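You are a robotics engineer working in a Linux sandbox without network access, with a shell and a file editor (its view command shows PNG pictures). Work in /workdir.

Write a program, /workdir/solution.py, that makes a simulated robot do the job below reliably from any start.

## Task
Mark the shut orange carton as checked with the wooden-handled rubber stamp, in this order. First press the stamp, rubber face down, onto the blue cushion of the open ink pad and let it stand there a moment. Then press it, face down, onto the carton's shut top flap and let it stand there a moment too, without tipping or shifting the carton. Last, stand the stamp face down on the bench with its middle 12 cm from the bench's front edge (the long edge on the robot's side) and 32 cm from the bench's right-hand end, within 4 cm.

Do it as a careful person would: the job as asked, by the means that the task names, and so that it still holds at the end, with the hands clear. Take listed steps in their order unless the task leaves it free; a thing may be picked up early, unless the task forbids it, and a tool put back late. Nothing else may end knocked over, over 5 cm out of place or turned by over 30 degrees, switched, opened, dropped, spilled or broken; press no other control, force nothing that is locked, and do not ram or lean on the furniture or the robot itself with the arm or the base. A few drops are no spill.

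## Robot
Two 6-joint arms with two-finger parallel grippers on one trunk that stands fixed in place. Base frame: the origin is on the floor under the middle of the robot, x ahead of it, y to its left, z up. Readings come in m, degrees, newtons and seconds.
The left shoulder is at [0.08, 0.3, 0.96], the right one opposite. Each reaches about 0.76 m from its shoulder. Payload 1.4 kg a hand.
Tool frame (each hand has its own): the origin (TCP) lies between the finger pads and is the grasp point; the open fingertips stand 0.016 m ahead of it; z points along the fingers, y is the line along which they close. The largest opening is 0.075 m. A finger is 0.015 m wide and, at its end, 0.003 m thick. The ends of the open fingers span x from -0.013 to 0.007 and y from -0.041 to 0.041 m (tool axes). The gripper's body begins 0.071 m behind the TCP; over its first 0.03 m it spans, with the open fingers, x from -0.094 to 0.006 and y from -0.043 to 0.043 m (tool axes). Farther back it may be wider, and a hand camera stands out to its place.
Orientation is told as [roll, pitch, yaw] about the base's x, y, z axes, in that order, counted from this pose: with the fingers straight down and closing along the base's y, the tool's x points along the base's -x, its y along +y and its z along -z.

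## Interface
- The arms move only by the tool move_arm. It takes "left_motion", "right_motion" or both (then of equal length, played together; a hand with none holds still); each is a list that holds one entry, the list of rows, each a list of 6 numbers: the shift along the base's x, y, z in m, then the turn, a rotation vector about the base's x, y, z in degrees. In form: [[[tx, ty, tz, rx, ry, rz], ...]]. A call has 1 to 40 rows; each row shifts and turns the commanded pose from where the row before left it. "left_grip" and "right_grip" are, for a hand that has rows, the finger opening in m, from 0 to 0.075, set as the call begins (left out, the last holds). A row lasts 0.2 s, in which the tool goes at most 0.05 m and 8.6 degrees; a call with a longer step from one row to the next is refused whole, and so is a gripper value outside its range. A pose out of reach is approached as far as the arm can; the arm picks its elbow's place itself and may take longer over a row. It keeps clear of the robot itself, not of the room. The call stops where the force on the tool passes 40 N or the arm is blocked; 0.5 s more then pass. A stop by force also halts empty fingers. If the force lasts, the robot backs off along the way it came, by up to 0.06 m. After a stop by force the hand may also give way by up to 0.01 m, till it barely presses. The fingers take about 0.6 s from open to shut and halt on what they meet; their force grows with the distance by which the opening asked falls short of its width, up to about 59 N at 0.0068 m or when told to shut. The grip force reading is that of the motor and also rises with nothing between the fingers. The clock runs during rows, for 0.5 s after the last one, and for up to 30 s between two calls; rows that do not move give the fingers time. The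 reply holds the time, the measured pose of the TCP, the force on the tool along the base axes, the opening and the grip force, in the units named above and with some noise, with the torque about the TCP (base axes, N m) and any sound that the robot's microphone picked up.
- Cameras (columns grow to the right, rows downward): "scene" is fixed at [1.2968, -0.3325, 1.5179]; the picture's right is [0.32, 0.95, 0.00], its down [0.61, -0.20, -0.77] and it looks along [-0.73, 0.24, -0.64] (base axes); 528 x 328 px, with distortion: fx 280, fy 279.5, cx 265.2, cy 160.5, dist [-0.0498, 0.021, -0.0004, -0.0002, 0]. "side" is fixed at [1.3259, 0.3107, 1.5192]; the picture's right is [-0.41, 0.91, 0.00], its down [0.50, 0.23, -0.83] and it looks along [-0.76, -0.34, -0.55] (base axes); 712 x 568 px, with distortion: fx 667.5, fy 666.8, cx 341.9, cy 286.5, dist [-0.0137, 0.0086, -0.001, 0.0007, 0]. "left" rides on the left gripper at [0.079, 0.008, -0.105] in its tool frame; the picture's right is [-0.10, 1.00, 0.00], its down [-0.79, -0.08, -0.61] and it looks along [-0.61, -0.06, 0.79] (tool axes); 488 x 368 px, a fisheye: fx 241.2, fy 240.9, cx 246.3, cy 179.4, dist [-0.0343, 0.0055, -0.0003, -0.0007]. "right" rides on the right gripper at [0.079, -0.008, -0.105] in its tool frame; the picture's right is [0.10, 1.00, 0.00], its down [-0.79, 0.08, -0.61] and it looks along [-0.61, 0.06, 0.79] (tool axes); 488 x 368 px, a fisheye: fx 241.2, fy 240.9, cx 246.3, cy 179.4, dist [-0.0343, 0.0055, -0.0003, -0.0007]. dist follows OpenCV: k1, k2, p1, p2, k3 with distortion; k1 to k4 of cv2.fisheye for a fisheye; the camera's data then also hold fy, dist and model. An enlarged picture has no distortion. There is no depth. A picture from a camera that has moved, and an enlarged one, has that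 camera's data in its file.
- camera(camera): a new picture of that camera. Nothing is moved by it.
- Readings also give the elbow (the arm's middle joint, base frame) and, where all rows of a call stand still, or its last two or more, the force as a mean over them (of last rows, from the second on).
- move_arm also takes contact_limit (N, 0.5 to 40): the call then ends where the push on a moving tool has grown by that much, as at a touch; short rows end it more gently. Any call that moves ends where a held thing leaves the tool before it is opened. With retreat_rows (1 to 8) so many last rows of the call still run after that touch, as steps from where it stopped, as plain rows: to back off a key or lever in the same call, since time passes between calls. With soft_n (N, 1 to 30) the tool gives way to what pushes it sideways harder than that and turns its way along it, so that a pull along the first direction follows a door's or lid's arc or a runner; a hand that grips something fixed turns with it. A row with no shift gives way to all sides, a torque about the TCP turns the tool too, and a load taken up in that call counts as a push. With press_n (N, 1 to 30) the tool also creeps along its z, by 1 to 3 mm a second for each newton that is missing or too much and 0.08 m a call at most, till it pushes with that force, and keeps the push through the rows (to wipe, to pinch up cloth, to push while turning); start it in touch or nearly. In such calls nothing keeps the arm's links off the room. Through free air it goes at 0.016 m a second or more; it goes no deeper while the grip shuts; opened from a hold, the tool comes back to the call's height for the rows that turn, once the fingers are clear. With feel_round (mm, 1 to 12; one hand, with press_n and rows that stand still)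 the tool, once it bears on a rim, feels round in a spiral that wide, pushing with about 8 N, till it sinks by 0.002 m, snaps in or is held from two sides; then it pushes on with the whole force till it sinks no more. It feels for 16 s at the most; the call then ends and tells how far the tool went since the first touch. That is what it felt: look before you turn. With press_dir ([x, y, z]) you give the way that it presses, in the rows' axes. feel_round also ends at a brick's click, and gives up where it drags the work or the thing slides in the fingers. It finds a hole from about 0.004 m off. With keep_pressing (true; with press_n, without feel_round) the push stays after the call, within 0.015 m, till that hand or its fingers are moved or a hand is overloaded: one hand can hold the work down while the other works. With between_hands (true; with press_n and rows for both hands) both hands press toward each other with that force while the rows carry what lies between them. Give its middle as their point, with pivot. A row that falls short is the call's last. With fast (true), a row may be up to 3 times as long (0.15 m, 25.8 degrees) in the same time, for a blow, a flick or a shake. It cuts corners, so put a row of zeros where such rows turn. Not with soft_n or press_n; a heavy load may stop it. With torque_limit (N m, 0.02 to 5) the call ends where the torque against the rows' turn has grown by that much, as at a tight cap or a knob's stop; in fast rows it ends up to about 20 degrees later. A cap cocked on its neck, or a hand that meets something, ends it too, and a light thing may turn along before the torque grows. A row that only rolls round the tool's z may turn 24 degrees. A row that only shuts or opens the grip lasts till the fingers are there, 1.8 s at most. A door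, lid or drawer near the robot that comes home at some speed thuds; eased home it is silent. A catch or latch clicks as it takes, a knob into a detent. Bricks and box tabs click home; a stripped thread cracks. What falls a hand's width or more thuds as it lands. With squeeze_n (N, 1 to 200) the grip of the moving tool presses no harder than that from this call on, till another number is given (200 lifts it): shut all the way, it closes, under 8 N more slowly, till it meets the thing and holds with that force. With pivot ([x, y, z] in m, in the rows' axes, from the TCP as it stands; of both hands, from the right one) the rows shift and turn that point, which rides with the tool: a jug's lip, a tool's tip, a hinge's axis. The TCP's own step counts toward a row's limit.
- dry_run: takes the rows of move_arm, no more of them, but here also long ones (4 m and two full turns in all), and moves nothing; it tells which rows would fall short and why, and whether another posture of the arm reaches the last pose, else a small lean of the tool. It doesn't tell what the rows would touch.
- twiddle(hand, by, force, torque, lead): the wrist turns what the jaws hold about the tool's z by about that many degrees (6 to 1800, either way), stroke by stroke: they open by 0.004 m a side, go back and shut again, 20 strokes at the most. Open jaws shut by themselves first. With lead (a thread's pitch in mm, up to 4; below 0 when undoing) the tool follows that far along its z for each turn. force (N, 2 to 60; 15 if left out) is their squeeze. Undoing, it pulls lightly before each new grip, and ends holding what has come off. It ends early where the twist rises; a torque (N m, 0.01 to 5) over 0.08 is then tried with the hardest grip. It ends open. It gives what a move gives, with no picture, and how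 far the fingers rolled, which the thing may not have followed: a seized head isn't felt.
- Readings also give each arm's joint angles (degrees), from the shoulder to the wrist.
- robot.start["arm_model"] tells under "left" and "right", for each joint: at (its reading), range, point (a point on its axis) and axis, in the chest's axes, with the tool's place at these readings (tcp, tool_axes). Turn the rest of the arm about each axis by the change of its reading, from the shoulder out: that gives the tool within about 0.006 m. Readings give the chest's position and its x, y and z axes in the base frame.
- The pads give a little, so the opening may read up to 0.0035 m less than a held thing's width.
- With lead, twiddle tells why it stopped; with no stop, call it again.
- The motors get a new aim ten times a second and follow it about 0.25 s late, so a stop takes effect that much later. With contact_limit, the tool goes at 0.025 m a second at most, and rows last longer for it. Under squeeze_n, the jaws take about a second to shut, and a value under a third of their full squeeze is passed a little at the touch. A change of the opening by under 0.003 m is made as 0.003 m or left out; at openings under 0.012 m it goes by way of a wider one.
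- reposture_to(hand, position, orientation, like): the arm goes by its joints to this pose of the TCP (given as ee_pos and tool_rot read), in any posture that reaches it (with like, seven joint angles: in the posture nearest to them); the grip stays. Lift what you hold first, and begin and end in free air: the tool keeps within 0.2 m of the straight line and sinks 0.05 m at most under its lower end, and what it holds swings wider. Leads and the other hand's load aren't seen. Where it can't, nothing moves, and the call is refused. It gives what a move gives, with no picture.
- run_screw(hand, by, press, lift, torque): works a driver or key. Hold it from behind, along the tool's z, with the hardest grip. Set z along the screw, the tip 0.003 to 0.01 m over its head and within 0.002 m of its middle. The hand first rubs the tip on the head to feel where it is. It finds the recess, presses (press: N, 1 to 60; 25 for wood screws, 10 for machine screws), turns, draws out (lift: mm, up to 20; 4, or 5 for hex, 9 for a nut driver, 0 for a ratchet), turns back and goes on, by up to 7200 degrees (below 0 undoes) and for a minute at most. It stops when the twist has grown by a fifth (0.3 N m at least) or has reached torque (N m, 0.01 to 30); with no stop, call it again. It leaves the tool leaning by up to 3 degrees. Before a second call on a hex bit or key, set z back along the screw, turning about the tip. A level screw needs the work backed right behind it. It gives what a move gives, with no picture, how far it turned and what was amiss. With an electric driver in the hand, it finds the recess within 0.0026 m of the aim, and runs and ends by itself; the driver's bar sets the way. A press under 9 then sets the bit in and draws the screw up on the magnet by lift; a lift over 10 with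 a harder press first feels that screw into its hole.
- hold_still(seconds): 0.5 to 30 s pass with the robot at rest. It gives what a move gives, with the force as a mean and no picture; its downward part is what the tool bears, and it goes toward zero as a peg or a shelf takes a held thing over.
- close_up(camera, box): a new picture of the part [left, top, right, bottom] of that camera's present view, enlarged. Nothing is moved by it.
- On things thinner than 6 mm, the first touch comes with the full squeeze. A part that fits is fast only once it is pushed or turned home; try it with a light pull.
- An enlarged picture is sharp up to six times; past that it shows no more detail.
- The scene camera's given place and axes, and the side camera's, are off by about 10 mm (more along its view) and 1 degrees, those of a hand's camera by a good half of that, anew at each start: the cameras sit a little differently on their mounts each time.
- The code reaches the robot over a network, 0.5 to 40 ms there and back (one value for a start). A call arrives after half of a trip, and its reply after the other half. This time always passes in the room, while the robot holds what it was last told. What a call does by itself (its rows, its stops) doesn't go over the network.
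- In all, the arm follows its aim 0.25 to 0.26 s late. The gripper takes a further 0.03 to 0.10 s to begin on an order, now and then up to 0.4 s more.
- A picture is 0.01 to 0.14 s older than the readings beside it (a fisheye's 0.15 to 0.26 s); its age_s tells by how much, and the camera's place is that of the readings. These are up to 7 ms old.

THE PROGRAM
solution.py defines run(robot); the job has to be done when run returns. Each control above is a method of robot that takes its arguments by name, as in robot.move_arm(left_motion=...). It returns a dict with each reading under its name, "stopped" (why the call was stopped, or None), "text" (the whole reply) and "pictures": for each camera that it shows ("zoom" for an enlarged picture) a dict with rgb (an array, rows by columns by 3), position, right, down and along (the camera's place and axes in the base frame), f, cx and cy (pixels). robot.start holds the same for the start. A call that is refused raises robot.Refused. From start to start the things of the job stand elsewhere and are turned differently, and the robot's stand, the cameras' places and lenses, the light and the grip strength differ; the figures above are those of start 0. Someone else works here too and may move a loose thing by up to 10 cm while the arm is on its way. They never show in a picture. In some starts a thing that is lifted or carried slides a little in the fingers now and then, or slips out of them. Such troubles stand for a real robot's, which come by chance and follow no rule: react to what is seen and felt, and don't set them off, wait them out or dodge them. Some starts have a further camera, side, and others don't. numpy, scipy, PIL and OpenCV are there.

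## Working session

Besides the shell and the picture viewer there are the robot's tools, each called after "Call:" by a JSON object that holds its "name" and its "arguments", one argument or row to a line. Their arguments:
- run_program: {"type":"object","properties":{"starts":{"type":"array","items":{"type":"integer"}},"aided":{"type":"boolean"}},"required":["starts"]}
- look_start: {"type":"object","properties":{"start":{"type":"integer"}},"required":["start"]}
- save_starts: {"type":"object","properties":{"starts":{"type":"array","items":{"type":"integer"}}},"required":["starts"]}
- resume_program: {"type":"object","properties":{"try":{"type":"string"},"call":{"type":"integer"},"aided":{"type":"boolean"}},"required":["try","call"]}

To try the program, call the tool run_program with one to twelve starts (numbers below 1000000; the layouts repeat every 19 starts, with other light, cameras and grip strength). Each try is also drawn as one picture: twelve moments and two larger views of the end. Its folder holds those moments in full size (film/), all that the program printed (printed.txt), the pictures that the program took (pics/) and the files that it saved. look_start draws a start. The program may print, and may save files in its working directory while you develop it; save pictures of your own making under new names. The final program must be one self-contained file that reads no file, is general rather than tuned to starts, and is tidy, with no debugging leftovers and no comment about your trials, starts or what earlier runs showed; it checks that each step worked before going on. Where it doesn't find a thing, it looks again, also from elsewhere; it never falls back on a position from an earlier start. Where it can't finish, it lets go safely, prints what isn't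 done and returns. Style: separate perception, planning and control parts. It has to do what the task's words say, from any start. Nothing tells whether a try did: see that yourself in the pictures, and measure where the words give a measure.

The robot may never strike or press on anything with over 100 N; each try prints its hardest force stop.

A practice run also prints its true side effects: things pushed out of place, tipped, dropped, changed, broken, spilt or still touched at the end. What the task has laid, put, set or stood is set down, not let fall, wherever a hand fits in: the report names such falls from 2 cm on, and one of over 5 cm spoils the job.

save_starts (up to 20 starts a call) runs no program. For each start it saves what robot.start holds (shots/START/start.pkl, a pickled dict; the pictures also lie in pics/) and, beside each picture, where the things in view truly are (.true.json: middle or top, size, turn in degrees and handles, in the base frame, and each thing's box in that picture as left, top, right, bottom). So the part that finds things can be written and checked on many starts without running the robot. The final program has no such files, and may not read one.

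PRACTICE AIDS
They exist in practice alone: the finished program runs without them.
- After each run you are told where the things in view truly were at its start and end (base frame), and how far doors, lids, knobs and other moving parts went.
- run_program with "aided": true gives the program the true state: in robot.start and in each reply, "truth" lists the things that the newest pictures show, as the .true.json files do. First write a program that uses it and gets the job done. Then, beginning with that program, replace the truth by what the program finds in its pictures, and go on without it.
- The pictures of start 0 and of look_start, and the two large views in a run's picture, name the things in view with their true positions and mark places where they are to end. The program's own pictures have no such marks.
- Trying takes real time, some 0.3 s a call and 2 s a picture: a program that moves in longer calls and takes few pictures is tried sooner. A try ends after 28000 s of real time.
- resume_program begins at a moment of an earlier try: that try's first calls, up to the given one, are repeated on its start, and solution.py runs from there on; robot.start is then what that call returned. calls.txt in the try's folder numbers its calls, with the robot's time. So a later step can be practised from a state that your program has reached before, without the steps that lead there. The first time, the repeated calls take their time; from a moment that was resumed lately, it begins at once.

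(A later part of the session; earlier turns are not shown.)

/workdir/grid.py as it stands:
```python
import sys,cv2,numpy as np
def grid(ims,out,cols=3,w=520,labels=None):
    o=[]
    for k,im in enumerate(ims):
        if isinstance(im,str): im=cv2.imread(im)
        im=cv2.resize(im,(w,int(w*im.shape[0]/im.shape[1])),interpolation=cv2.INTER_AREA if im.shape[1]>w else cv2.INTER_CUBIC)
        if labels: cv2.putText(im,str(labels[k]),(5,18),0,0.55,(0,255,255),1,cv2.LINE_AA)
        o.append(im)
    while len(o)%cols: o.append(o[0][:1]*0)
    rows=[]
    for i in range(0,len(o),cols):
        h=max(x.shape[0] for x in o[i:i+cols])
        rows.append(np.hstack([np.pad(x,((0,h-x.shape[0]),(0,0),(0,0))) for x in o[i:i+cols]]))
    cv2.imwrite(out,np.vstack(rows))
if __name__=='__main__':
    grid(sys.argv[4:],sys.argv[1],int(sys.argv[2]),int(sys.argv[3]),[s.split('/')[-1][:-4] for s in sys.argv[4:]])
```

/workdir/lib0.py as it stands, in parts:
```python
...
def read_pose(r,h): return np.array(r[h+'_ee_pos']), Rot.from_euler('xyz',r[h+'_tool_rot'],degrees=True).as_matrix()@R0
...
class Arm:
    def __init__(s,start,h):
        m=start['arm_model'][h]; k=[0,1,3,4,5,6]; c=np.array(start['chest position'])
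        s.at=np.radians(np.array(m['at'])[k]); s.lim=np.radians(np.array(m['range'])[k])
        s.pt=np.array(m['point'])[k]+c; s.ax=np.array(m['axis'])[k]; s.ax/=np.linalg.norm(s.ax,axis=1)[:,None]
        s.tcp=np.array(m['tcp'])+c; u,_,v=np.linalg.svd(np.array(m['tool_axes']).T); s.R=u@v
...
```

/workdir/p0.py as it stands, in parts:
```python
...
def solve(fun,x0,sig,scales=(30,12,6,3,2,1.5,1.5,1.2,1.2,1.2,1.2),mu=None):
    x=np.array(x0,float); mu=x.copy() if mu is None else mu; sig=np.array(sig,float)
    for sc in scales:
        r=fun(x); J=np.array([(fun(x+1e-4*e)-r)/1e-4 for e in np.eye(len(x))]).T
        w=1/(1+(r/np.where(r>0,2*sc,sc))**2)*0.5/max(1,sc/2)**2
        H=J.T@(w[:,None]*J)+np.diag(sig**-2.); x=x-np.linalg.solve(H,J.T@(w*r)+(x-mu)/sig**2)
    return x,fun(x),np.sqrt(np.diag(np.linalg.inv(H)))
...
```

```bash
mkdir -p /workdir/src; cd /workdir; cat > src/a_geometry.py <<'E'
"""Ink a rubber stamp, stamp the carton's top flap, and stand the stamp at its place on the bench.

Perception  finds the things by colour and fits their shapes to the outlines in the pictures.
Planning    picks hand, grasp and way from the arms' reach and the room that is free.
Control     moves the soft arms, feels for touch, presses, and runs the job step by step.

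Lengths are in metres, angles in radians unless a name or a remark says otherwise.
"""
import itertools
from dataclasses import dataclass

import cv2
import numpy as np
from scipy import ndimage
from scipy.spatial.transform import Rotation

# ======================================================================================
# Geometry, and the shapes of the things
# ======================================================================================

DEG = np.pi / 180
UP = np.array([0.0, 0.0, 1.0])
FINGERS_DOWN = np.diag([-1.0, 1.0, -1.0])
HANDS = ("left", "right")


def unit(v):
    return v / np.linalg.norm(v, axis=-1, keepdims=True)


def turn(vector):
    """Rotation matrix of a rotation vector."""
    return cv2.Rodrigues(np.asarray(vector, float))[0]


def turn_vector(matrix):
    return Rotation.from_matrix(matrix).as_rotvec()


def spin(axis, angles):
    """Rotation matrices about the axis 'x', 'y' or 'z'."""
    angles = np.asarray(angles, float)
    i, j = {"x": (1, 2), "y": (2, 0), "z": (0, 1)}[axis]
    rot = np.tile(np.eye(3), angles.shape + (1, 1))
    rot[..., i, i] = rot[..., j, j] = np.cos(angles)
    rot[..., j, i] = np.sin(angles)
    rot[..., i, j] = -np.sin(angles)
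    return rot


def hand_axes(heading, tilt, roll=0.0):
    """Tool axes for fingers that lean from straight down towards a heading."""
    return spin("z", heading) @ spin("y", -tilt) @ FINGERS_DOWN @ spin("z", roll)


@dataclass
class Pose:
    """A place and its axes (the columns of rot); both may hold stacks of them."""
    pos: np.ndarray
    rot: np.ndarray

    def __matmul__(self, other):
        return Pose(self.pos + (self.rot @ other.pos[..., None])[..., 0], self.rot @ other.rot)

    def __getitem__(self, index):
        return Pose(self.pos[index], self.rot[index])

    def inverse(self):
        return Pose(-self.rot.T @ self.pos, self.rot.T)

    def place(self, points):
        points = np.asarray(points, float)
        if points.ndim == 1:
            return self.pos + self.rot @ points
        return self.pos[..., None, :] + points @ np.swapaxes(self.rot, -1, -2)

    def local(self, points):
        return (points - self.pos) @ self.rot

    def shifted(self, shift):
        pos = self.pos + shift
        return Pose(pos, np.broadcast_to(self.rot, pos.shape + (3,)))

    def turned(self, vector, pivot):
        rot = turn(vector)
        return Pose(pivot + rot @ (self.pos - pivot), rot @ self.rot)

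    @property
    def yaw(self):
        return np.arctan2(self.rot[1, 0], self.rot[0, 0])

    @property
    def lean(self):
        return np.arccos(min(1.0, self.rot[2, 2]))


def level_pose(pos, yaw=0.0):
    return Pose(np.asarray(pos, float), spin("z", yaw))


def box(half_x, half_y, low, high):
    return np.array(list(itertools.product((-half_x, half_x), (-half_y, half_y), (low, high))))


def rounded_box(half_x, half_y, low, high, radius):
    normals = unit(np.array([[1, 0, 0], [0, 1, 0], [0, 0, 1], [1, 1, 0], [1, 0, 1], [0, 1, 1]], float))
    return np.vstack([box(half_x - x, half_y - y, low + z, high - z) for x, y, z in radius * (1 - normals)])


def lathe(profile):
    angles = np.linspace(0, 2 * np.pi, 16, endpoint=False)
    return np.vstack([np.c_[r * np.cos(angles), r * np.sin(angles), np.full(16, z)] for z, r in profile])


@dataclass(eq=False)
class Shape:
    """How a thing looks. Its origin is the middle of the face that stamps or is stamped."""
    name: str
    parts: list          # corner points of its convex parts
    middle: np.ndarray   # of what shows in its colour
    hues: tuple          # degrees
    saturation: float    # the least
    fill: float          # the least share of its outline that shows in its colour
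    rests: list          # its poses at rest, over a point of the bench


KNOB = np.array([0.0, 0.0, 0.063])
STAMP = Shape(
    "stamp",
    [rounded_box(0.031, 0.016, 0.005, 0.019, 0.0035),
     lathe([(0.018, 0.0089), (0.039, 0.007)]),
     lathe([(0.039, 0.007), (0.05, 0.012), (0.057, 0.015), (0.063, 0.0159), (0.069, 0.0149),
            (0.074, 0.011), (0.0785, 0.0005)])],
    np.array([0, 0, 0.033]), (20, 40), 0.28, 0.5,
    [Pose(np.zeros(3), np.eye(3)), Pose(0.016 * UP, spin("x", 90 * DEG)),
     Pose(0.035 * UP, spin("y", 108 * DEG))])
CUSHION = Shape("ink pad", [box(0.048, 0.029, -0.0005, 0.0)], np.zeros(3), (208, 238), 0.17, 0.55,
                [Pose(0.014 * UP, np.eye(3))])
CARTON = Shape("carton", [box(0.034, 0.032, -0.19, 0.0)], np.array([0, 0, -0.05]), (5.5, 18), 0.4, 0.2,
               [Pose(0.19 * UP, np.eye(3))])
SHAPES = (STAMP, CUSHION, CARTON)
RUBBER = box(0.029, 0.014, 0.0, 0.005)
PAD_CASE = box(0.056, 0.109, -0.014, 0.003)          # with its open lid on either side

FROM_FRONT, FROM_END = 0.12, 0.32                    # where the stamp is to stand at the end
USUAL_BENCH_HEIGHT = 0.76                            # where the search for the bench's top begins
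WORK_AREA = np.array([[0.1, -0.6], [1.0, 0.6]])      # x, y: all that the arms might reach


E
cat > src/b_perception.py <<'E'
# ======================================================================================
# Perception
# ======================================================================================

FINGERTIPS = np.array([[0.006, -0.0388, 0.0138], [0.006, 0.0388, 0.0138]])   # open, in tool axes
FISHEYE_RIM = 1.03                                   # angle from the optical axis
FIT_SCALES = (40, 20, 10, 5, 3, 2, 1.5, 1.2, 1.2, 1.2)   # pixels, coarse to fine


def camera_pose(data):
    axes = np.array([data["right"], data["down"], data["along"]], float).T
    return Pose(np.array(data["position"], float), Rotation.from_matrix(axes).as_matrix())


class Picture:
    """One picture with its lens and its camera's pose; a hand camera's also has the tool's pose."""

    def __init__(self, data, pose=None, hand=None, tool=None):
        self.rgb = np.asarray(data["rgb"])
        self.size = np.array(self.rgb.shape[1::-1])
        self.focal = np.array([data["f"], data.get("fy", data["f"])])
        self.centre = np.array([data["cx"], data["cy"]])
        self.fisheye = data.get("model") == "fisheye"
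        self.dist = np.array(data.get("dist", np.zeros(5)), float)
        self.pose = pose or camera_pose(data)
        self.hand, self.tool = hand, tool
        self.hidden = np.zeros(self.rgb.shape[:2], np.uint8)
        self.colour = self.white_balanced()
        self.hsv = cv2.cvtColor(self.colour, cv2.COLOR_RGB2HSV)
        self.masks = {}

    def white_balanced(self):
        colour = cv2.GaussianBlur(self.rgb.astype(np.float32) / 255, (0, 0), 0.6)
        _, saturation, value = cv2.split(cv2.cvtColor(colour, cv2.COLOR_RGB2HSV))
        grey = colour[(saturation < 0.2) & (value > 0.1) & (value < 0.9)]
        cast = np.median(grey[:, 0] / grey[:, 2]) if len(grey) > 500 else 1.0
        return colour * np.array([cast ** -0.5, 1, cast ** 0.5], np.float32)

    def bend(self, squared):
        """Radial distortion, by the square of the angle (fisheye) or of the radius."""
        terms = self.dist[::-1] if self.fisheye else self.dist[[4, 1, 0]]
        return np.polyval(np.r_[terms, 1], squared)

    def pixels(self, local):
        """Where points given in the camera's axes show, and whether they do."""
        across = np.maximum(np.linalg.norm(local[..., :2], axis=-1), 1e-9)
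        angle = np.arctan2(across, local[..., 2])
        radius = np.minimum(angle, 1.5) if self.fisheye else np.tan(np.minimum(angle, 1.2))
        uv = local[..., :2] * (radius * self.bend(radius ** 2) / across)[..., None] * self.focal + self.centre
        inside = ((uv >= 1) & (uv <= self.size - 2)).all(-1)
        return uv, inside & (angle < (FISHEYE_RIM if self.fisheye else 1.2))

    def project(self, points):
        return self.pixels(self.pose.local(points))

    def rays(self, uv):
        """Directions, in the camera's axes, through these pixels."""
        flat = (np.asarray(uv, float) - self.centre) / self.focal
        bent = np.maximum(np.linalg.norm(flat, axis=-1, keepdims=True), 1e-9)
        radius = bent
        for _ in range(8):
            radius = bent / self.bend(radius ** 2)
        angle = radius if self.fisheye else np.arctan(radius)
        return np.concatenate([flat / bent * np.sin(angle), np.cos(angle)], -1)

    def sample(self, layer, local):
        """A layer's values at points given in the camera's axes, and whether they are in plain view."""
        uv, seen = self.pixels(local)
        column, row = np.moveaxis(np.clip(np.rint(uv), 0, self.size - 1).astype(int), -1, 0)
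        return layer[row, column], seen & (self.hidden[row, column] == 0)

    def silhouette(self, parts, pose, grow=0):
        drawn = np.zeros_like(self.hidden)
        for part in parts:
            local = self.pose.local(pose.place(part))
            local[:, 2] = np.maximum(local[:, 2], 0.01)
            ring = local[cv2.convexHull((local[:, :2] / local[:, 2:]).astype(np.float32), returnPoints=False)[:, 0]]
            ring = np.linspace(ring, np.roll(ring, -1, 0), 6, axis=1).reshape(-1, 3)
            cv2.fillPoly(drawn, [np.rint(self.pixels(ring)[0]).astype(np.int32)], 1)
        return cv2.dilate(drawn, np.ones((2 * grow + 1,) * 2, np.uint8))

    def hide_stamp(self, pose):
        self.hidden |= self.silhouette(STAMP.parts + [RUBBER], pose, grow=3)

    def hide_spheres(self, centres, radii):
        local = self.pose.local(centres)
        sizes = 1.25 * self.focal[0] * radii / np.linalg.norm(local, axis=1)
        for (u, v), size, depth in zip(self.pixels(local)[0], sizes, local[:, 2]):
            if depth > 0.03:
                cv2.circle(self.hidden, (int(u), int(v)), int(size), 1, -1)

    def mask(self, shape):
        """Pixels in the shape's colour, ending where that colour has faded by half."""
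        if shape not in self.masks:
            hue, saturation, _ = cv2.split(self.hsv)
            strength = np.abs(self.colour[..., 0] - self.colour[..., 2])
            rough = ((hue > shape.hues[0]) & (hue < shape.hues[1]) & (saturation > shape.saturation)
                     & (strength > 0.03)).astype(np.uint8)
            near = np.ones((5, 5), np.uint8)
            strong = strength > 0.5 * cv2.dilate(strength * rough, near)
            trimmed = cv2.erode(rough, near) | (rough & strong)
            self.masks[shape] = cv2.morphologyEx(trimmed, cv2.MORPH_OPEN, np.ones((3, 3), np.uint8))
        return self.masks[shape]

    def patches_at(self, shape, pose, grow):
        """The patches in the shape's colour that lie mostly where the shape would show."""
        count, labels = cv2.connectedComponents(self.mask(shape))
        inside = np.bincount(labels[self.silhouette(shape.parts, pose, grow) > 0], minlength=count)
        chosen = inside > np.maximum(0.3 * np.bincount(labels.ravel()), 8)
        chosen[0] = False
        return chosen[labels]

    def bare_bench(self):
        """Pixels that show the dark mat or the dull green top."""
        hue, saturation, value = cv2.split(cv2.GaussianBlur(self.hsv, (0, 0), 0.8))
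        green = (hue > 110) & (hue < 190) & (saturation > 0.12)
        ground = self.sample(value, self.pose.local(bench_grid(0.02, USUAL_BENCH_HEIGHT)))
        usual = np.percentile(ground[0][ground[1]], 35) if ground[1].any() else 0.25
        return (green & (value < 2.1 * usual) & (saturation < 0.6)) | ((saturation < 0.3) & (value < 1.7 * usual))


def bench_grid(step, height):
    x, y = (np.arange(low, high, step) for low, high in WORK_AREA.T)
    return np.stack(np.broadcast_arrays(x[:, None], y[None, :], height), -1)


def outside_hull(corners, points):
    """Signed distances of points in a plane from the convex hull of the corners."""
    ring = corners[cv2.convexHull(corners.astype(np.float32), returnPoints=False)[:, 0]]
    sides = np.roll(ring, -1, 0) - ring
    normals = sides[:, ::-1] * [1, -1] / (np.linalg.norm(sides, axis=1)[:, None] + 1e-12)
    return (points @ normals.T - (normals * ring).sum(1)).max(1)


class Outline:
    """The edge of a coloured patch, to which a shape can be fitted."""

    def __init__(self, picture, shape, patch):
        self.picture, self.shape, self.patch = picture, shape, patch
        uv = np.vstack([np.argwhere(patch[:, 1:] != patch[:, :-1]) + [0, 0.5],
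                        np.argwhere(patch[1:] != patch[:-1]) + [0.5, 0]])[:, ::-1]
        rays = picture.rays(uv)
        ahead = unit(rays.mean(0))
        right = unit(np.cross([0, 1, 0], ahead))
        self.axes = np.array([right, np.cross(ahead, right), ahead])
        points = self.flatten(rays)
        usable = picture.sample(patch, rays)[1]
        if len(shape.parts) == 1:
            usable &= outside_hull(points, points) > -2.5
        self.points = points[usable][::1 + usable.sum() // 150]

    def flatten(self, local):
        local = local @ self.axes.T
        return self.picture.focal[0] * local[:, :2] / np.maximum(local[:, 2:], 1e-3)

    def misfit(self, pose, camera=None):
        """How far, in pixels, each edge point lies outside the shape at this pose."""
        seen = (camera or self.picture.pose).inverse() @ pose
        return np.min([outside_hull(self.flatten(seen.place(part)), self.points) for part in self.shape.parts], 0)

    def score(self, pose):
        """0 to 1: how well the shape at this pose explains the patch."""
        drawn = (self.picture.silhouette(self.shape.parts, pose) > 0) & (self.picture.hidden == 0)
        if drawn.sum() < 30 or self.patch[drawn].mean() < self.shape.fill:
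            return 0.0
        misfit = self.misfit(pose)
        slack = 0.8 + 0.012 * np.sqrt(drawn.sum())
        return max(0.0, np.mean(np.abs(misfit) < slack) - 2 * np.mean(misfit > 2.5 * slack))


def outline_of(picture, shape, patch):
    outline = Outline(picture, shape, patch) if patch.sum() >= 30 else None
    return outline if outline and len(outline.points) >= 20 else None


def robust_fit(misfit, spread, scales=FIT_SCALES):
    """Parameters, of prior mean 0, that bring the misfit down. Points inside a shape count less."""
    spread = np.asarray(spread, float)
    x = np.zeros(len(spread))
    for scale in scales:
        now = misfit(x)
        slopes = np.array([misfit(x + step) - now for step in 1e-4 * np.eye(len(x))]).T / 1e-4
        weights = 0.5 / max(1, scale / 3) / (1 + (now / np.where(now > 0, 2 * scale, scale)) ** 2)
        normal = slopes.T @ (weights[:, None] * slopes) + np.diag(spread ** -2)
        x -= np.linalg.solve(normal, slopes.T @ (weights * now) + x / spread ** 2)
    return x


def fit_pose(outline, guess, shift, lean, yaw, scales=FIT_SCALES):
    """The pose near a guess that fits an outline; shift, lean and yaw are the guess's uncertainties."""
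    middle = guess.place(outline.shape.middle)

    def varied(x):
        return guess.turned(x[:3], middle).shifted(x[3:])

    spread = np.r_[lean, lean, yaw, np.broadcast_to(shift, 3)]
    return varied(robust_fit(lambda x: outline.misfit(varied(x)), spread, scales))


def track(picture, shape, guess, shift, lean, yaw):
    """The shape's pose near where it is expected, or None if the picture doesn't bear that out."""
    distance = np.linalg.norm(guess.place(shape.middle) - picture.pose.pos)
    grow = int(np.clip(picture.focal[0] * np.max(shift) / distance, 4, 30))
    best, best_score = None, 0.55
    for scales in (FIT_SCALES[3:], FIT_SCALES):
        outline = outline_of(picture, shape, picture.patches_at(shape, guess, grow))
        if outline is None:
            return None
        pose = fit_pose(outline, guess, shift, lean, yaw, scales)
        outline = outline_of(picture, shape, picture.patches_at(shape, pose, 3))
        if outline is not None:
            pose = fit_pose(outline, pose, shift, lean / 2, yaw, FIT_SCALES[5:])
            score = outline.score(pose)
            if score > best_score:
                best, best_score = pose, score
    return best


@dataclass
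class Sighting:
    outline: Outline
    pose: Pose
    rest: Pose
    score: float

    @property
    def middle(self):
        return self.pose.place(self.outline.shape.middle)


def detect(picture, shape, height):
    """All that looks like the shape at rest on a bench of this height, anywhere in the picture."""
    joined = cv2.morphologyEx(picture.mask(shape), cv2.MORPH_CLOSE, np.ones((5, 5), np.uint8))
    count, labels, stats, centres = cv2.connectedComponentsWithStats(joined)
    sightings = []
    for label in 1 + np.argsort(-stats[1:count, cv2.CC_STAT_AREA])[:8]:
        ray = picture.pose.rot @ picture.rays(centres[label])
        outline = outline_of(picture, shape, (labels == label) & (picture.mask(shape) > 0))
        if outline is None or ray[2] > -0.15:
            continue
        for rest in shape.rests:
            middle = picture.pose.pos + ray * (height + rest.place(shape.middle)[2] - picture.pose.pos[2]) / ray[2]
            extent = np.linalg.norm(np.ptp(outline.points, axis=0)) * np.linalg.norm(middle - picture.pose.pos)
            extent /= picture.focal[0] * np.linalg.norm(np.ptp(np.vstack(shape.parts), axis=0))
            if 0.25 < extent < 1.5 and ((middle[:2] > WORK_AREA[0]) & (middle[:2] < WORK_AREA[1])).all():
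                sightings += sight(outline, rest, middle)
    return sightings


def sight(outline, rest, middle):
    """The best fit of an outline's shape, resting so and turned any way, near this point."""
    shape, tried = outline.shape, []
    spread = ((0.08, 0.08, 0.015), 2.5 * DEG, 1.0)
    for yaw in np.arange(0, 180 if rest.lean < 0.1 else 360, 45) * DEG:
        rot = spin("z", yaw) @ rest.rot
        pose = fit_pose(outline, Pose(middle - rot @ shape.middle, rot), *spread, FIT_SCALES[2:7])
        tried.append((np.minimum(np.abs(outline.misfit(pose)), 4).mean(), pose))
    pose = min(tried, key=lambda entry: entry[0])[1]
    whole = outline_of(outline.picture, shape, outline.picture.patches_at(shape, pose, 4))
    if whole is None:
        return []
    pose = fit_pose(whole, pose, *spread, FIT_SCALES[4:])
    score = whole.score(pose)
    plausible = abs(pose.place(shape.middle)[2] - middle[2]) < 0.07 and pose.rot[2] @ rest.rot[2] > np.cos(25 * DEG)
    return [Sighting(whole, pose, rest, score)] if score > 0.5 and plausible else []


def agreeing(sightings):
    """The largest set of sightings, one a picture, that put the thing in one place; the best first."""
    def weight(sighting):
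        return sighting.score ** 3 * min(1.0, np.sqrt(sighting.outline.patch.sum() / 400))

    def same(one, other):
        return one.rest is other.rest and np.linalg.norm(one.middle - other.middle) < 0.08

    groups = []
    for seed in sightings:
        members = sorted((other for other in sightings if same(seed, other)), key=weight)
        groups.append(sorted({id(s.outline.picture): s for s in members}.values(), key=weight, reverse=True))
    return max(groups, key=lambda group: sum(map(weight, group)), default=[])


def adjust(pictures, groups, height, skew_spread):
    """Fit the things, the bench's height and the cameras' errors to all sightings at once.

    The pictures' poses are corrected in place. Returns the things' poses, the bench's height and,
    for each hand, the turn (in tool axes) by which it truly stands off the pose that was assumed.
    """
    starts = {}
    for shape, group in groups.items():
        best = group[0]
        left_over = best.pose.rot @ best.rest.rot.T
        rot = spin("z", np.arctan2(left_over[1, 0], left_over[0, 0])) @ best.rest.rot
        middle = np.r_[np.median([s.middle[:2] for s in group], 0), height + best.rest.place(shape.middle)[2]]
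        starts[shape] = Pose(middle - rot @ shape.middle, rot)
    spread = [0.03] + [skew_spread] * 6 + [0.1, 0.1, 0.5] * len(groups)
    for picture in pictures:
        spread += [0.5 * DEG] * 3 + [0.004] * 3 if picture.hand else [1.0 * DEG] * 3 + [0.01] * 3

    def unpack(x):
        skews = dict(zip(HANDS, x[1:7].reshape(2, 3)))
        things = {shape: pose.turned(yaw * UP, pose.place(shape.middle)).shifted([dx, dy, x[0]])
                  for (shape, pose), (dx, dy, yaw) in zip(starts.items(), x[7:7 + 3 * len(starts)].reshape(-1, 3))}
        cameras = {}
        for picture, error in zip(pictures, x[7 + 3 * len(starts):].reshape(-1, 6)):
            skew = picture.tool.rot @ skews[picture.hand] if picture.hand else 0
            pivot = (picture.tool or picture.pose).pos
            cameras[picture] = picture.pose.turned(error[:3] + skew, pivot).shifted(error[3:])
        return things, skews, cameras

    def misfit(x):
        things, _, cameras = unpack(x)
        return np.concatenate([s.outline.misfit(things[shape], cameras[s.outline.picture])
                               for shape, group in groups.items() for s in group])

    x = robust_fit(misfit, spread)
    things, skews, cameras = unpack(x)
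    for picture, pose in cameras.items():
        picture.pose = pose
    return things, height + x[0], skews


def find_corner(pictures, height, inside):
    """The bench's front right corner (x runs back, y runs left), or None; inside is a point on the bench."""
    step = 0.003
    grid = bench_grid(step, height)
    edges = np.zeros((2,) + grid.shape[:2])
    for picture in pictures:
        local = picture.pose.local(grid)
        light, seen = picture.sample(np.log(picture.colour[..., 1] + 0.02), local)
        bare = picture.sample(picture.bare_bench(), local)[0] & seen
        for axis in (0, 1):
            rise = np.roll(light, 1, axis) - np.roll(light, -1, axis)
            valid = np.roll(bare, -3, axis) & np.roll(bare, -8, axis) & np.roll(seen, 2, axis)
            edges[axis] += np.clip(rise, -0.4, 0.4) * valid
    edges = ndimage.gaussian_filter(edges, (0, 1, 1))
    outward = np.arange(-0.45, -0.02, step)
    along = (np.arange(-0.05, 0.4, 0.01), np.arange(-0.1, 0.15, 0.005))
    best, best_strength = None, 0.0
    for yaw in np.arange(-20, 20.1, 0.5) * DEG:
        frame = level_pose([inside[0], inside[1], height], yaw)
        found, strengths = [], []
        for axis in (0, 1):
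            lines = outward[:, None, None] * frame.rot[:2, axis] + along[axis][:, None] * frame.rot[:2, 1 - axis]
            cells = np.moveaxis((frame.pos[:2] + lines - WORK_AREA[0]) / step, -1, 0)
            profile = ndimage.map_coordinates(edges[axis], cells, order=1).mean(1)
            found.append(outward[profile.argmax()])
            strengths.append(profile.max())
        if min(strengths) > 0.15 and sum(strengths) > best_strength:
            best, best_strength = Pose(frame.place(found + [0]), frame.rot), sum(strengths)
    return best


class Clutter:
    """Room above the bench that no picture shows to be empty, as a field of distances."""
    STEP = 0.01
    TALLEST = 0.14

    def __init__(self, pictures, height):
        self.origin = np.r_[WORK_AREA[0], height]
        levels = np.arange(0, 2 * self.TALLEST, self.STEP)
        voxels = bench_grid(self.STEP, height)[:, :, None] + levels[:, None] * UP
        taken = np.broadcast_to(levels <= self.TALLEST, voxels.shape[:3]).copy()
        for picture in pictures:
            low = picture.bare_bench() | (picture.mask(CUSHION) > 0) | (picture.mask(STAMP) > 0)
            low = cv2.morphologyEx(low.astype(np.uint8), cv2.MORPH_CLOSE, np.ones((3, 3), np.uint8))
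            clear, seen = picture.sample(cv2.erode(low, np.ones((3, 3), np.uint8)), picture.pose.local(voxels))
            taken &= ~(seen & (clear > 0))
        standing = np.logical_and.accumulate(taken[:, :, 1:], axis=2)
        standing = ndimage.binary_opening(np.dstack([standing[:, :, :1], standing]), np.ones((2, 1, 1)))
        self.field = ndimage.distance_transform_edt(~standing) * self.STEP

    def distance(self, points):
        cells = np.moveaxis((points - self.origin) / self.STEP, -1, 0)
        return ndimage.map_coordinates(self.field, cells, order=1, mode="nearest")


def find_mount(picture, given):
    """A hand camera's true pose on its tool, from the open fingertips against something bright, or None."""
    grey = cv2.GaussianBlur(picture.rgb.astype(np.float32).mean(2), (0, 0), 1)
    dark = (grey < (np.median(grey) + np.percentile(grey, 3)) / 2).astype(np.uint8)
    count, labels, stats, centres = cv2.connectedComponentsWithStats(dark)
    fingers = [i for i in range(1, count) if stats[i, cv2.CC_STAT_AREA] > 0.01 * dark.size
               and 0 < stats[i, cv2.CC_STAT_TOP] and (labels[-1] == i).any()]
    if len(fingers) != 2:
        return None
    tips = []
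    for label in sorted(fingers, key=lambda i: centres[i, 0]):
        rows, columns = np.nonzero(labels == label)
        tips.append([columns[rows <= rows.min() + 4].mean(), rows.min()])
    across = [np.eye(3) - np.outer(ray, ray) for ray in picture.rays(tips) @ given.rot.T]
    place = np.linalg.solve(sum(across), sum(a @ tip for a, tip in zip(across, FINGERTIPS)))
    miss = max(np.linalg.norm(a @ (tip - place)) for a, tip in zip(across, FINGERTIPS))
    return Pose(place, given.rot) if miss < 0.0015 and np.linalg.norm(place - given.pos) < 0.035 else None


E
cat > build.sh <<'E'
cat /workdir/src/*.py > /workdir/main.py
E
sh build.sh
cat > tsurvey.py <<'E'
import main as m, pickle, numpy as np, cv2, time, sys
from lib0 import read_pose, truth
from grid import grid
np.set_printoptions(precision=1,suppress=True,linewidth=160)
ims=[]
for s in (1,2,4,5,6,11):
    L=pickle.load(open(f'runs/005_start{s}/log.pkl','rb')); mounts={}; pics=[]; T=L[0]['T']; t0=time.time()
    for e in L:
        if e['tag']=='tipsz':
            tool=m.Pose(*read_pose(e['state'],e['cam'])); P=m.Picture(e['pic']); mounts[e['cam']]=m.find_mount(P,tool.inverse()@P.pose)
    for e in L:
        if e['tag'] in('corner1','survey','survey0','survey1'):
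            if e['cam']=='scene': pics.append(m.Picture(e['pic'])); continue
            tool=m.Pose(*read_pose(e['state'],e['cam'])); pics.append(m.Picture(e['pic'],tool@mounts[e['cam']],e['cam'],tool))
    G={sh:m.agreeing([x for p in pics for x in m.detect(p,sh,.76)]) for sh in m.SHAPES}; t1=time.time()
    th,h,sk=m.adjust(pics,G,.76,3*m.DEG); t2=time.time()
    c=m.find_corner(pics,h,th[m.CARTON].pos); cl=m.Clutter(pics,h)
    print(s,'h',round(h,4),{k:v/m.DEG for k,v in sk.items()},'t',np.array([t1-t0,t2-t1,time.time()-t2]))
    for sh,key in zip(m.SHAPES,[('rubber stamp',False),('ink pad',True),('fan carton',False)]):
        t=T[key]; print('    ',sh.name,1000*(th[sh].pos[:2]-t.get('centre',t.get('top'))[:2]),round((th[sh].yaw/m.DEG-t['yaw']+90)%180-90,1),[(pics.index(x.outline.picture),round(float(x.score),2)) for x in G[sh]])
    b=np.array(T['packing bench',True]['top']); print('     corner',1000*(c.pos-b+[.35,.32,0]),round(c.yaw/m.DEG,1))
    hm=(cl.field==0).sum(2); ims.append(cv2.resize(cv2.applyColorMap((hm[::-1,::-1]*16).astype(np.uint8),cv2.COLORMAP_JET),None,fx=4,fy=4,interpolation=0))
grid(ims,'v/a.png',3,480)
E
python3 tsurvey.py
```

```text
1 h 0.7591 {'left': array([ 0.2, -2.2, -3.6]), 'right': array([0.5, 1.5, 0.7])} t [1.3 0.8 0.4]
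     stamp [1.9 5.1] -0.3 [(2, 1.0), (3, 0.99), (1, 0.99), (0, 1.0), (4, 1.0)]
     ink pad [-1.4  5.7] -0.7 [(2, 1.0), (3, 1.0), (4, 1.0), (1, 0.88)]
     carton [2.5 5.4] 1.5 [(0, 0.99), (1, 0.98), (3, 0.93), (2, 0.92), (4, 0.91)]
     corner [ 2.2  8.1 -0.9] -0.5
2 h 0.7592 {'left': array([-1.9,  2.8,  0. ]), 'right': array([ 0.1, -4.3, -2.1])} t [1.3 0.7 0.4]
     stamp [-4.7 -3.5] 0.4 [(3, 1.0), (1, 1.0), (2, 0.95), (0, 0.96), (4, 0.98)]
     ink pad [-10.3  -0.3] 0.5 [(1, 1.0), (3, 0.99), (2, 0.99), (4, 1.0)]
     carton [-3.6  0.8] 1.8 [(0, 0.99), (1, 0.96), (3, 0.91), (4, 0.86), (2, 0.52)]
     corner [ 1.8  3.2 -0.8] 0.5
4 h 0.7557 {'left': array([-0.3, -0.9, -1.6]), 'right': array([ 2. ,  1.2, -0.1])} t [1.4 0.7 0.4]
     stamp [0.  2.8] -0.1 [(0, 1.0), (1, 0.98), (2, 0.96), (4, 0.81)]
     ink pad [-4.9  2.8] -0.4 [(3, 1.0), (2, 0.99), (1, 0.93), (4, 1.0)]
     carton [-0.7  3.1] 1.2 [(0, 0.96), (1, 0.95), (2, 0.93), (3, 0.89), (4, 0.9)]
     corner [ 0.3  7.1 -4.3] 0.0
5 h 0.7584 {'left': array([0.9, 1.5, 3.2]), 'right': array([-0.9, -3.1,  1. ])} t [1.5 0.8 0.4]
     stamp [-7.8  4. ] -0.3 [(0, 1.0), (1, 1.0), (3, 1.0), (2, 0.97), (4, 1.0)]
     ink pad [-14.3   8.7] 0.3 [(2, 1.0), (3, 1.0), (4, 1.0)]
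     carton [-2.7  3.8] 2.7 [(1, 0.97), (3, 0.96), (2, 0.83), (0, 0.81)]
     corner [-0.3  6.1 -1.6] 0.5
6 h 0.7617 {'left': array([ 1.6,  3.9, -4.2]), 'right': array([ 0.5,  1.9, -0.2])} t [1.1 0.7 0.4]
     stamp [0.5 1.5] -0.3 [(2, 1.0), (3, 0.99), (4, 1.0), (1, 0.99), (0, 0.94)]
     ink pad [-5.2  0.5] -0.6 [(2, 1.0), (3, 1.0), (4, 1.0)]
     carton [-3.  4.] 2.3 [(1, 0.99), (4, 0.92), (0, 0.85), (3, 0.77), (2, 0.54)]
     corner [-0.4  6.6  1.7] -0.5
11 h 0.7627 {'left': array([ 1.7,  3.1, -0.3]), 'right': array([ 0.7, -0.3, -2.8])} t [1.2 0.7 0.4]
     stamp [-3.6  0.5] -0.5 [(3, 0.98), (1, 0.89), (4, 1.0), (0, 0.85)]
     ink pad [-9.3  2.6] 0.7 [(2, 1.0), (3, 1.0), (4, 0.99), (1, 0.87), (0, 0.68)]
     carton [-3.6  1.8] 1.5 [(0, 0.99), (1, 0.98), (3, 0.95), (4, 0.94), (2, 0.64)]
     corner [0.4 5.8 2.7] 0.0
```

```bash
cd /workdir && ls && cat build.sh && cat src/a_geometry.py
```

```text
__pycache__
build.sh
dev.py
err.py
grid.py
idk.py
lib0.py
main.py
mont.py
p0.py
pics
prof.py
reach.py
runs
shots
showlog.py
solution.py
src
start0
stats.py
tab.py
tsurvey.py
v
cat /workdir/src/*.py > /workdir/main.py
"""Ink a rubber stamp, stamp the carton's top flap, and stand the stamp at its place on the bench.

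Perception  finds the things by colour and fits their shapes to the outlines in the pictures.
Planning    picks hand, grasp and way from the arms' reach and the room that is free.
Control     moves the soft arms, feels for touch, presses, and runs the job step by step.

Lengths are in metres, angles in radians unless a name or a remark says otherwise.
"""
import itertools
from dataclasses import dataclass

import cv2
import numpy as np
from scipy import ndimage
from scipy.spatial.transform import Rotation

# ======================================================================================
# Geometry, and the shapes of the things
# ======================================================================================

DEG = np.pi / 180
UP = np.array([0.0, 0.0, 1.0])
FINGERS_DOWN = np.diag([-1.0, 1.0, -1.0])
HANDS = ("left", "right")


def unit(v):
    return v / np.linalg.norm(v, axis=-1, keepdims=True)


def turn(vector):
    """Rotation matrix of a rotation vector."""
    return cv2.Rodrigues(np.asarray(vector, float))[0]


def turn_vector(matrix):
    return Rotation.from_matrix(matrix).as_rotvec()


def spin(axis, angles):
    """Rotation matrices about the axis 'x', 'y' or 'z'."""
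    angles = np.asarray(angles, float)
    i, j = {"x": (1, 2), "y": (2, 0), "z": (0, 1)}[axis]
    rot = np.tile(np.eye(3), angles.shape + (1, 1))
    rot[..., i, i] = rot[..., j, j] = np.cos(angles)
    rot[..., j, i] = np.sin(angles)
    rot[..., i, j] = -np.sin(angles)
    return rot


def hand_axes(heading, tilt, roll=0.0):
    """Tool axes for fingers that lean from straight down towards a heading."""
    return spin("z", heading) @ spin("y", -tilt) @ FINGERS_DOWN @ spin("z", roll)


@dataclass
class Pose:
    """A place and its axes (the columns of rot); both may hold stacks of them."""
    pos: np.ndarray
    rot: np.ndarray

    def __matmul__(self, other):
        return Pose(self.pos + (self.rot @ other.pos[..., None])[..., 0], self.rot @ other.rot)

    def __getitem__(self, index):
        return Pose(self.pos[index], self.rot[index])

    def inverse(self):
        return Pose(-self.rot.T @ self.pos, self.rot.T)

    def place(self, points):
        points = np.asarray(points, float)
        if points.ndim == 1:
            return self.pos + self.rot @ points
        return self.pos[..., None, :] + points @ np.swapaxes(self.rot, -1, -2)

    def local(self, points):
        return (points - self.pos) @ self.rot

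    def shifted(self, shift):
        pos = self.pos + shift
        return Pose(pos, np.broadcast_to(self.rot, pos.shape + (3,)))

    def turned(self, vector, pivot):
        rot = turn(vector)
        return Pose(pivot + rot @ (self.pos - pivot), rot @ self.rot)

    @property
    def yaw(self):
        return np.arctan2(self.rot[1, 0], self.rot[0, 0])

    @property
    def lean(self):
        return np.arccos(min(1.0, self.rot[2, 2]))


def level_pose(pos, yaw=0.0):
    return Pose(np.asarray(pos, float), spin("z", yaw))


def box(half_x, half_y, low, high):
    return np.array(list(itertools.product((-half_x, half_x), (-half_y, half_y), (low, high))))


def rounded_box(half_x, half_y, low, high, radius):
    normals = unit(np.array([[1, 0, 0], [0, 1, 0], [0, 0, 1], [1, 1, 0], [1, 0, 1], [0, 1, 1]], float))
    return np.vstack([box(half_x - x, half_y - y, low + z, high - z) for x, y, z in radius * (1 - normals)])


def lathe(profile):
    angles = np.linspace(0, 2 * np.pi, 16, endpoint=False)
    return np.vstack([np.c_[r * np.cos(angles), r * np.sin(angles), np.full(16, z)] for z, r in profile])


@dataclass(eq=False)
class Shape:
    """How a thing looks. Its origin is the middle of the face that stamps or is stamped."""
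    name: str
    parts: list          # corner points of its convex parts
    middle: np.ndarray   # of what shows in its colour
    hues: tuple          # degrees
    saturation: float    # the least
    fill: float          # the least share of its outline that shows in its colour
    rests: list          # its poses at rest, over a point of the bench


KNOB = np.array([0.0, 0.0, 0.063])
STAMP = Shape(
    "stamp",
    [rounded_box(0.031, 0.016, 0.005, 0.019, 0.0035),
     lathe([(0.018, 0.0089), (0.039, 0.007)]),
     lathe([(0.039, 0.007), (0.05, 0.012), (0.057, 0.015), (0.063, 0.0159), (0.069, 0.0149),
            (0.074, 0.011), (0.0785, 0.0005)])],
    np.array([0, 0, 0.033]), (20, 40), 0.28, 0.5,
    [Pose(np.zeros(3), np.eye(3)), Pose(0.016 * UP, spin("x", 90 * DEG)),
     Pose(0.035 * UP, spin("y", 108 * DEG))])
CUSHION = Shape("ink pad", [box(0.048, 0.029, -0.0005, 0.0)], np.zeros(3), (208, 238), 0.17, 0.55,
                [Pose(0.014 * UP, np.eye(3))])
CARTON = Shape("carton", [box(0.034, 0.032, -0.19, 0.0)], np.array([0, 0, -0.05]), (5.5, 18), 0.4, 0.2,
               [Pose(0.19 * UP, np.eye(3))])
SHAPES = (STAMP, CUSHION, CARTON)
RUBBER = box(0.029, 0.014, 0.0, 0.005)
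PAD_CASE = box(0.056, 0.109, -0.014, 0.003)          # with its open lid on either side

FROM_FRONT, FROM_END = 0.12, 0.32                    # where the stamp is to stand at the end
USUAL_BENCH_HEIGHT = 0.76                            # where the search for the bench's top begins
WORK_AREA = np.array([[0.1, -0.6], [1.0, 0.6]])      # x, y: all that the arms might reach
```

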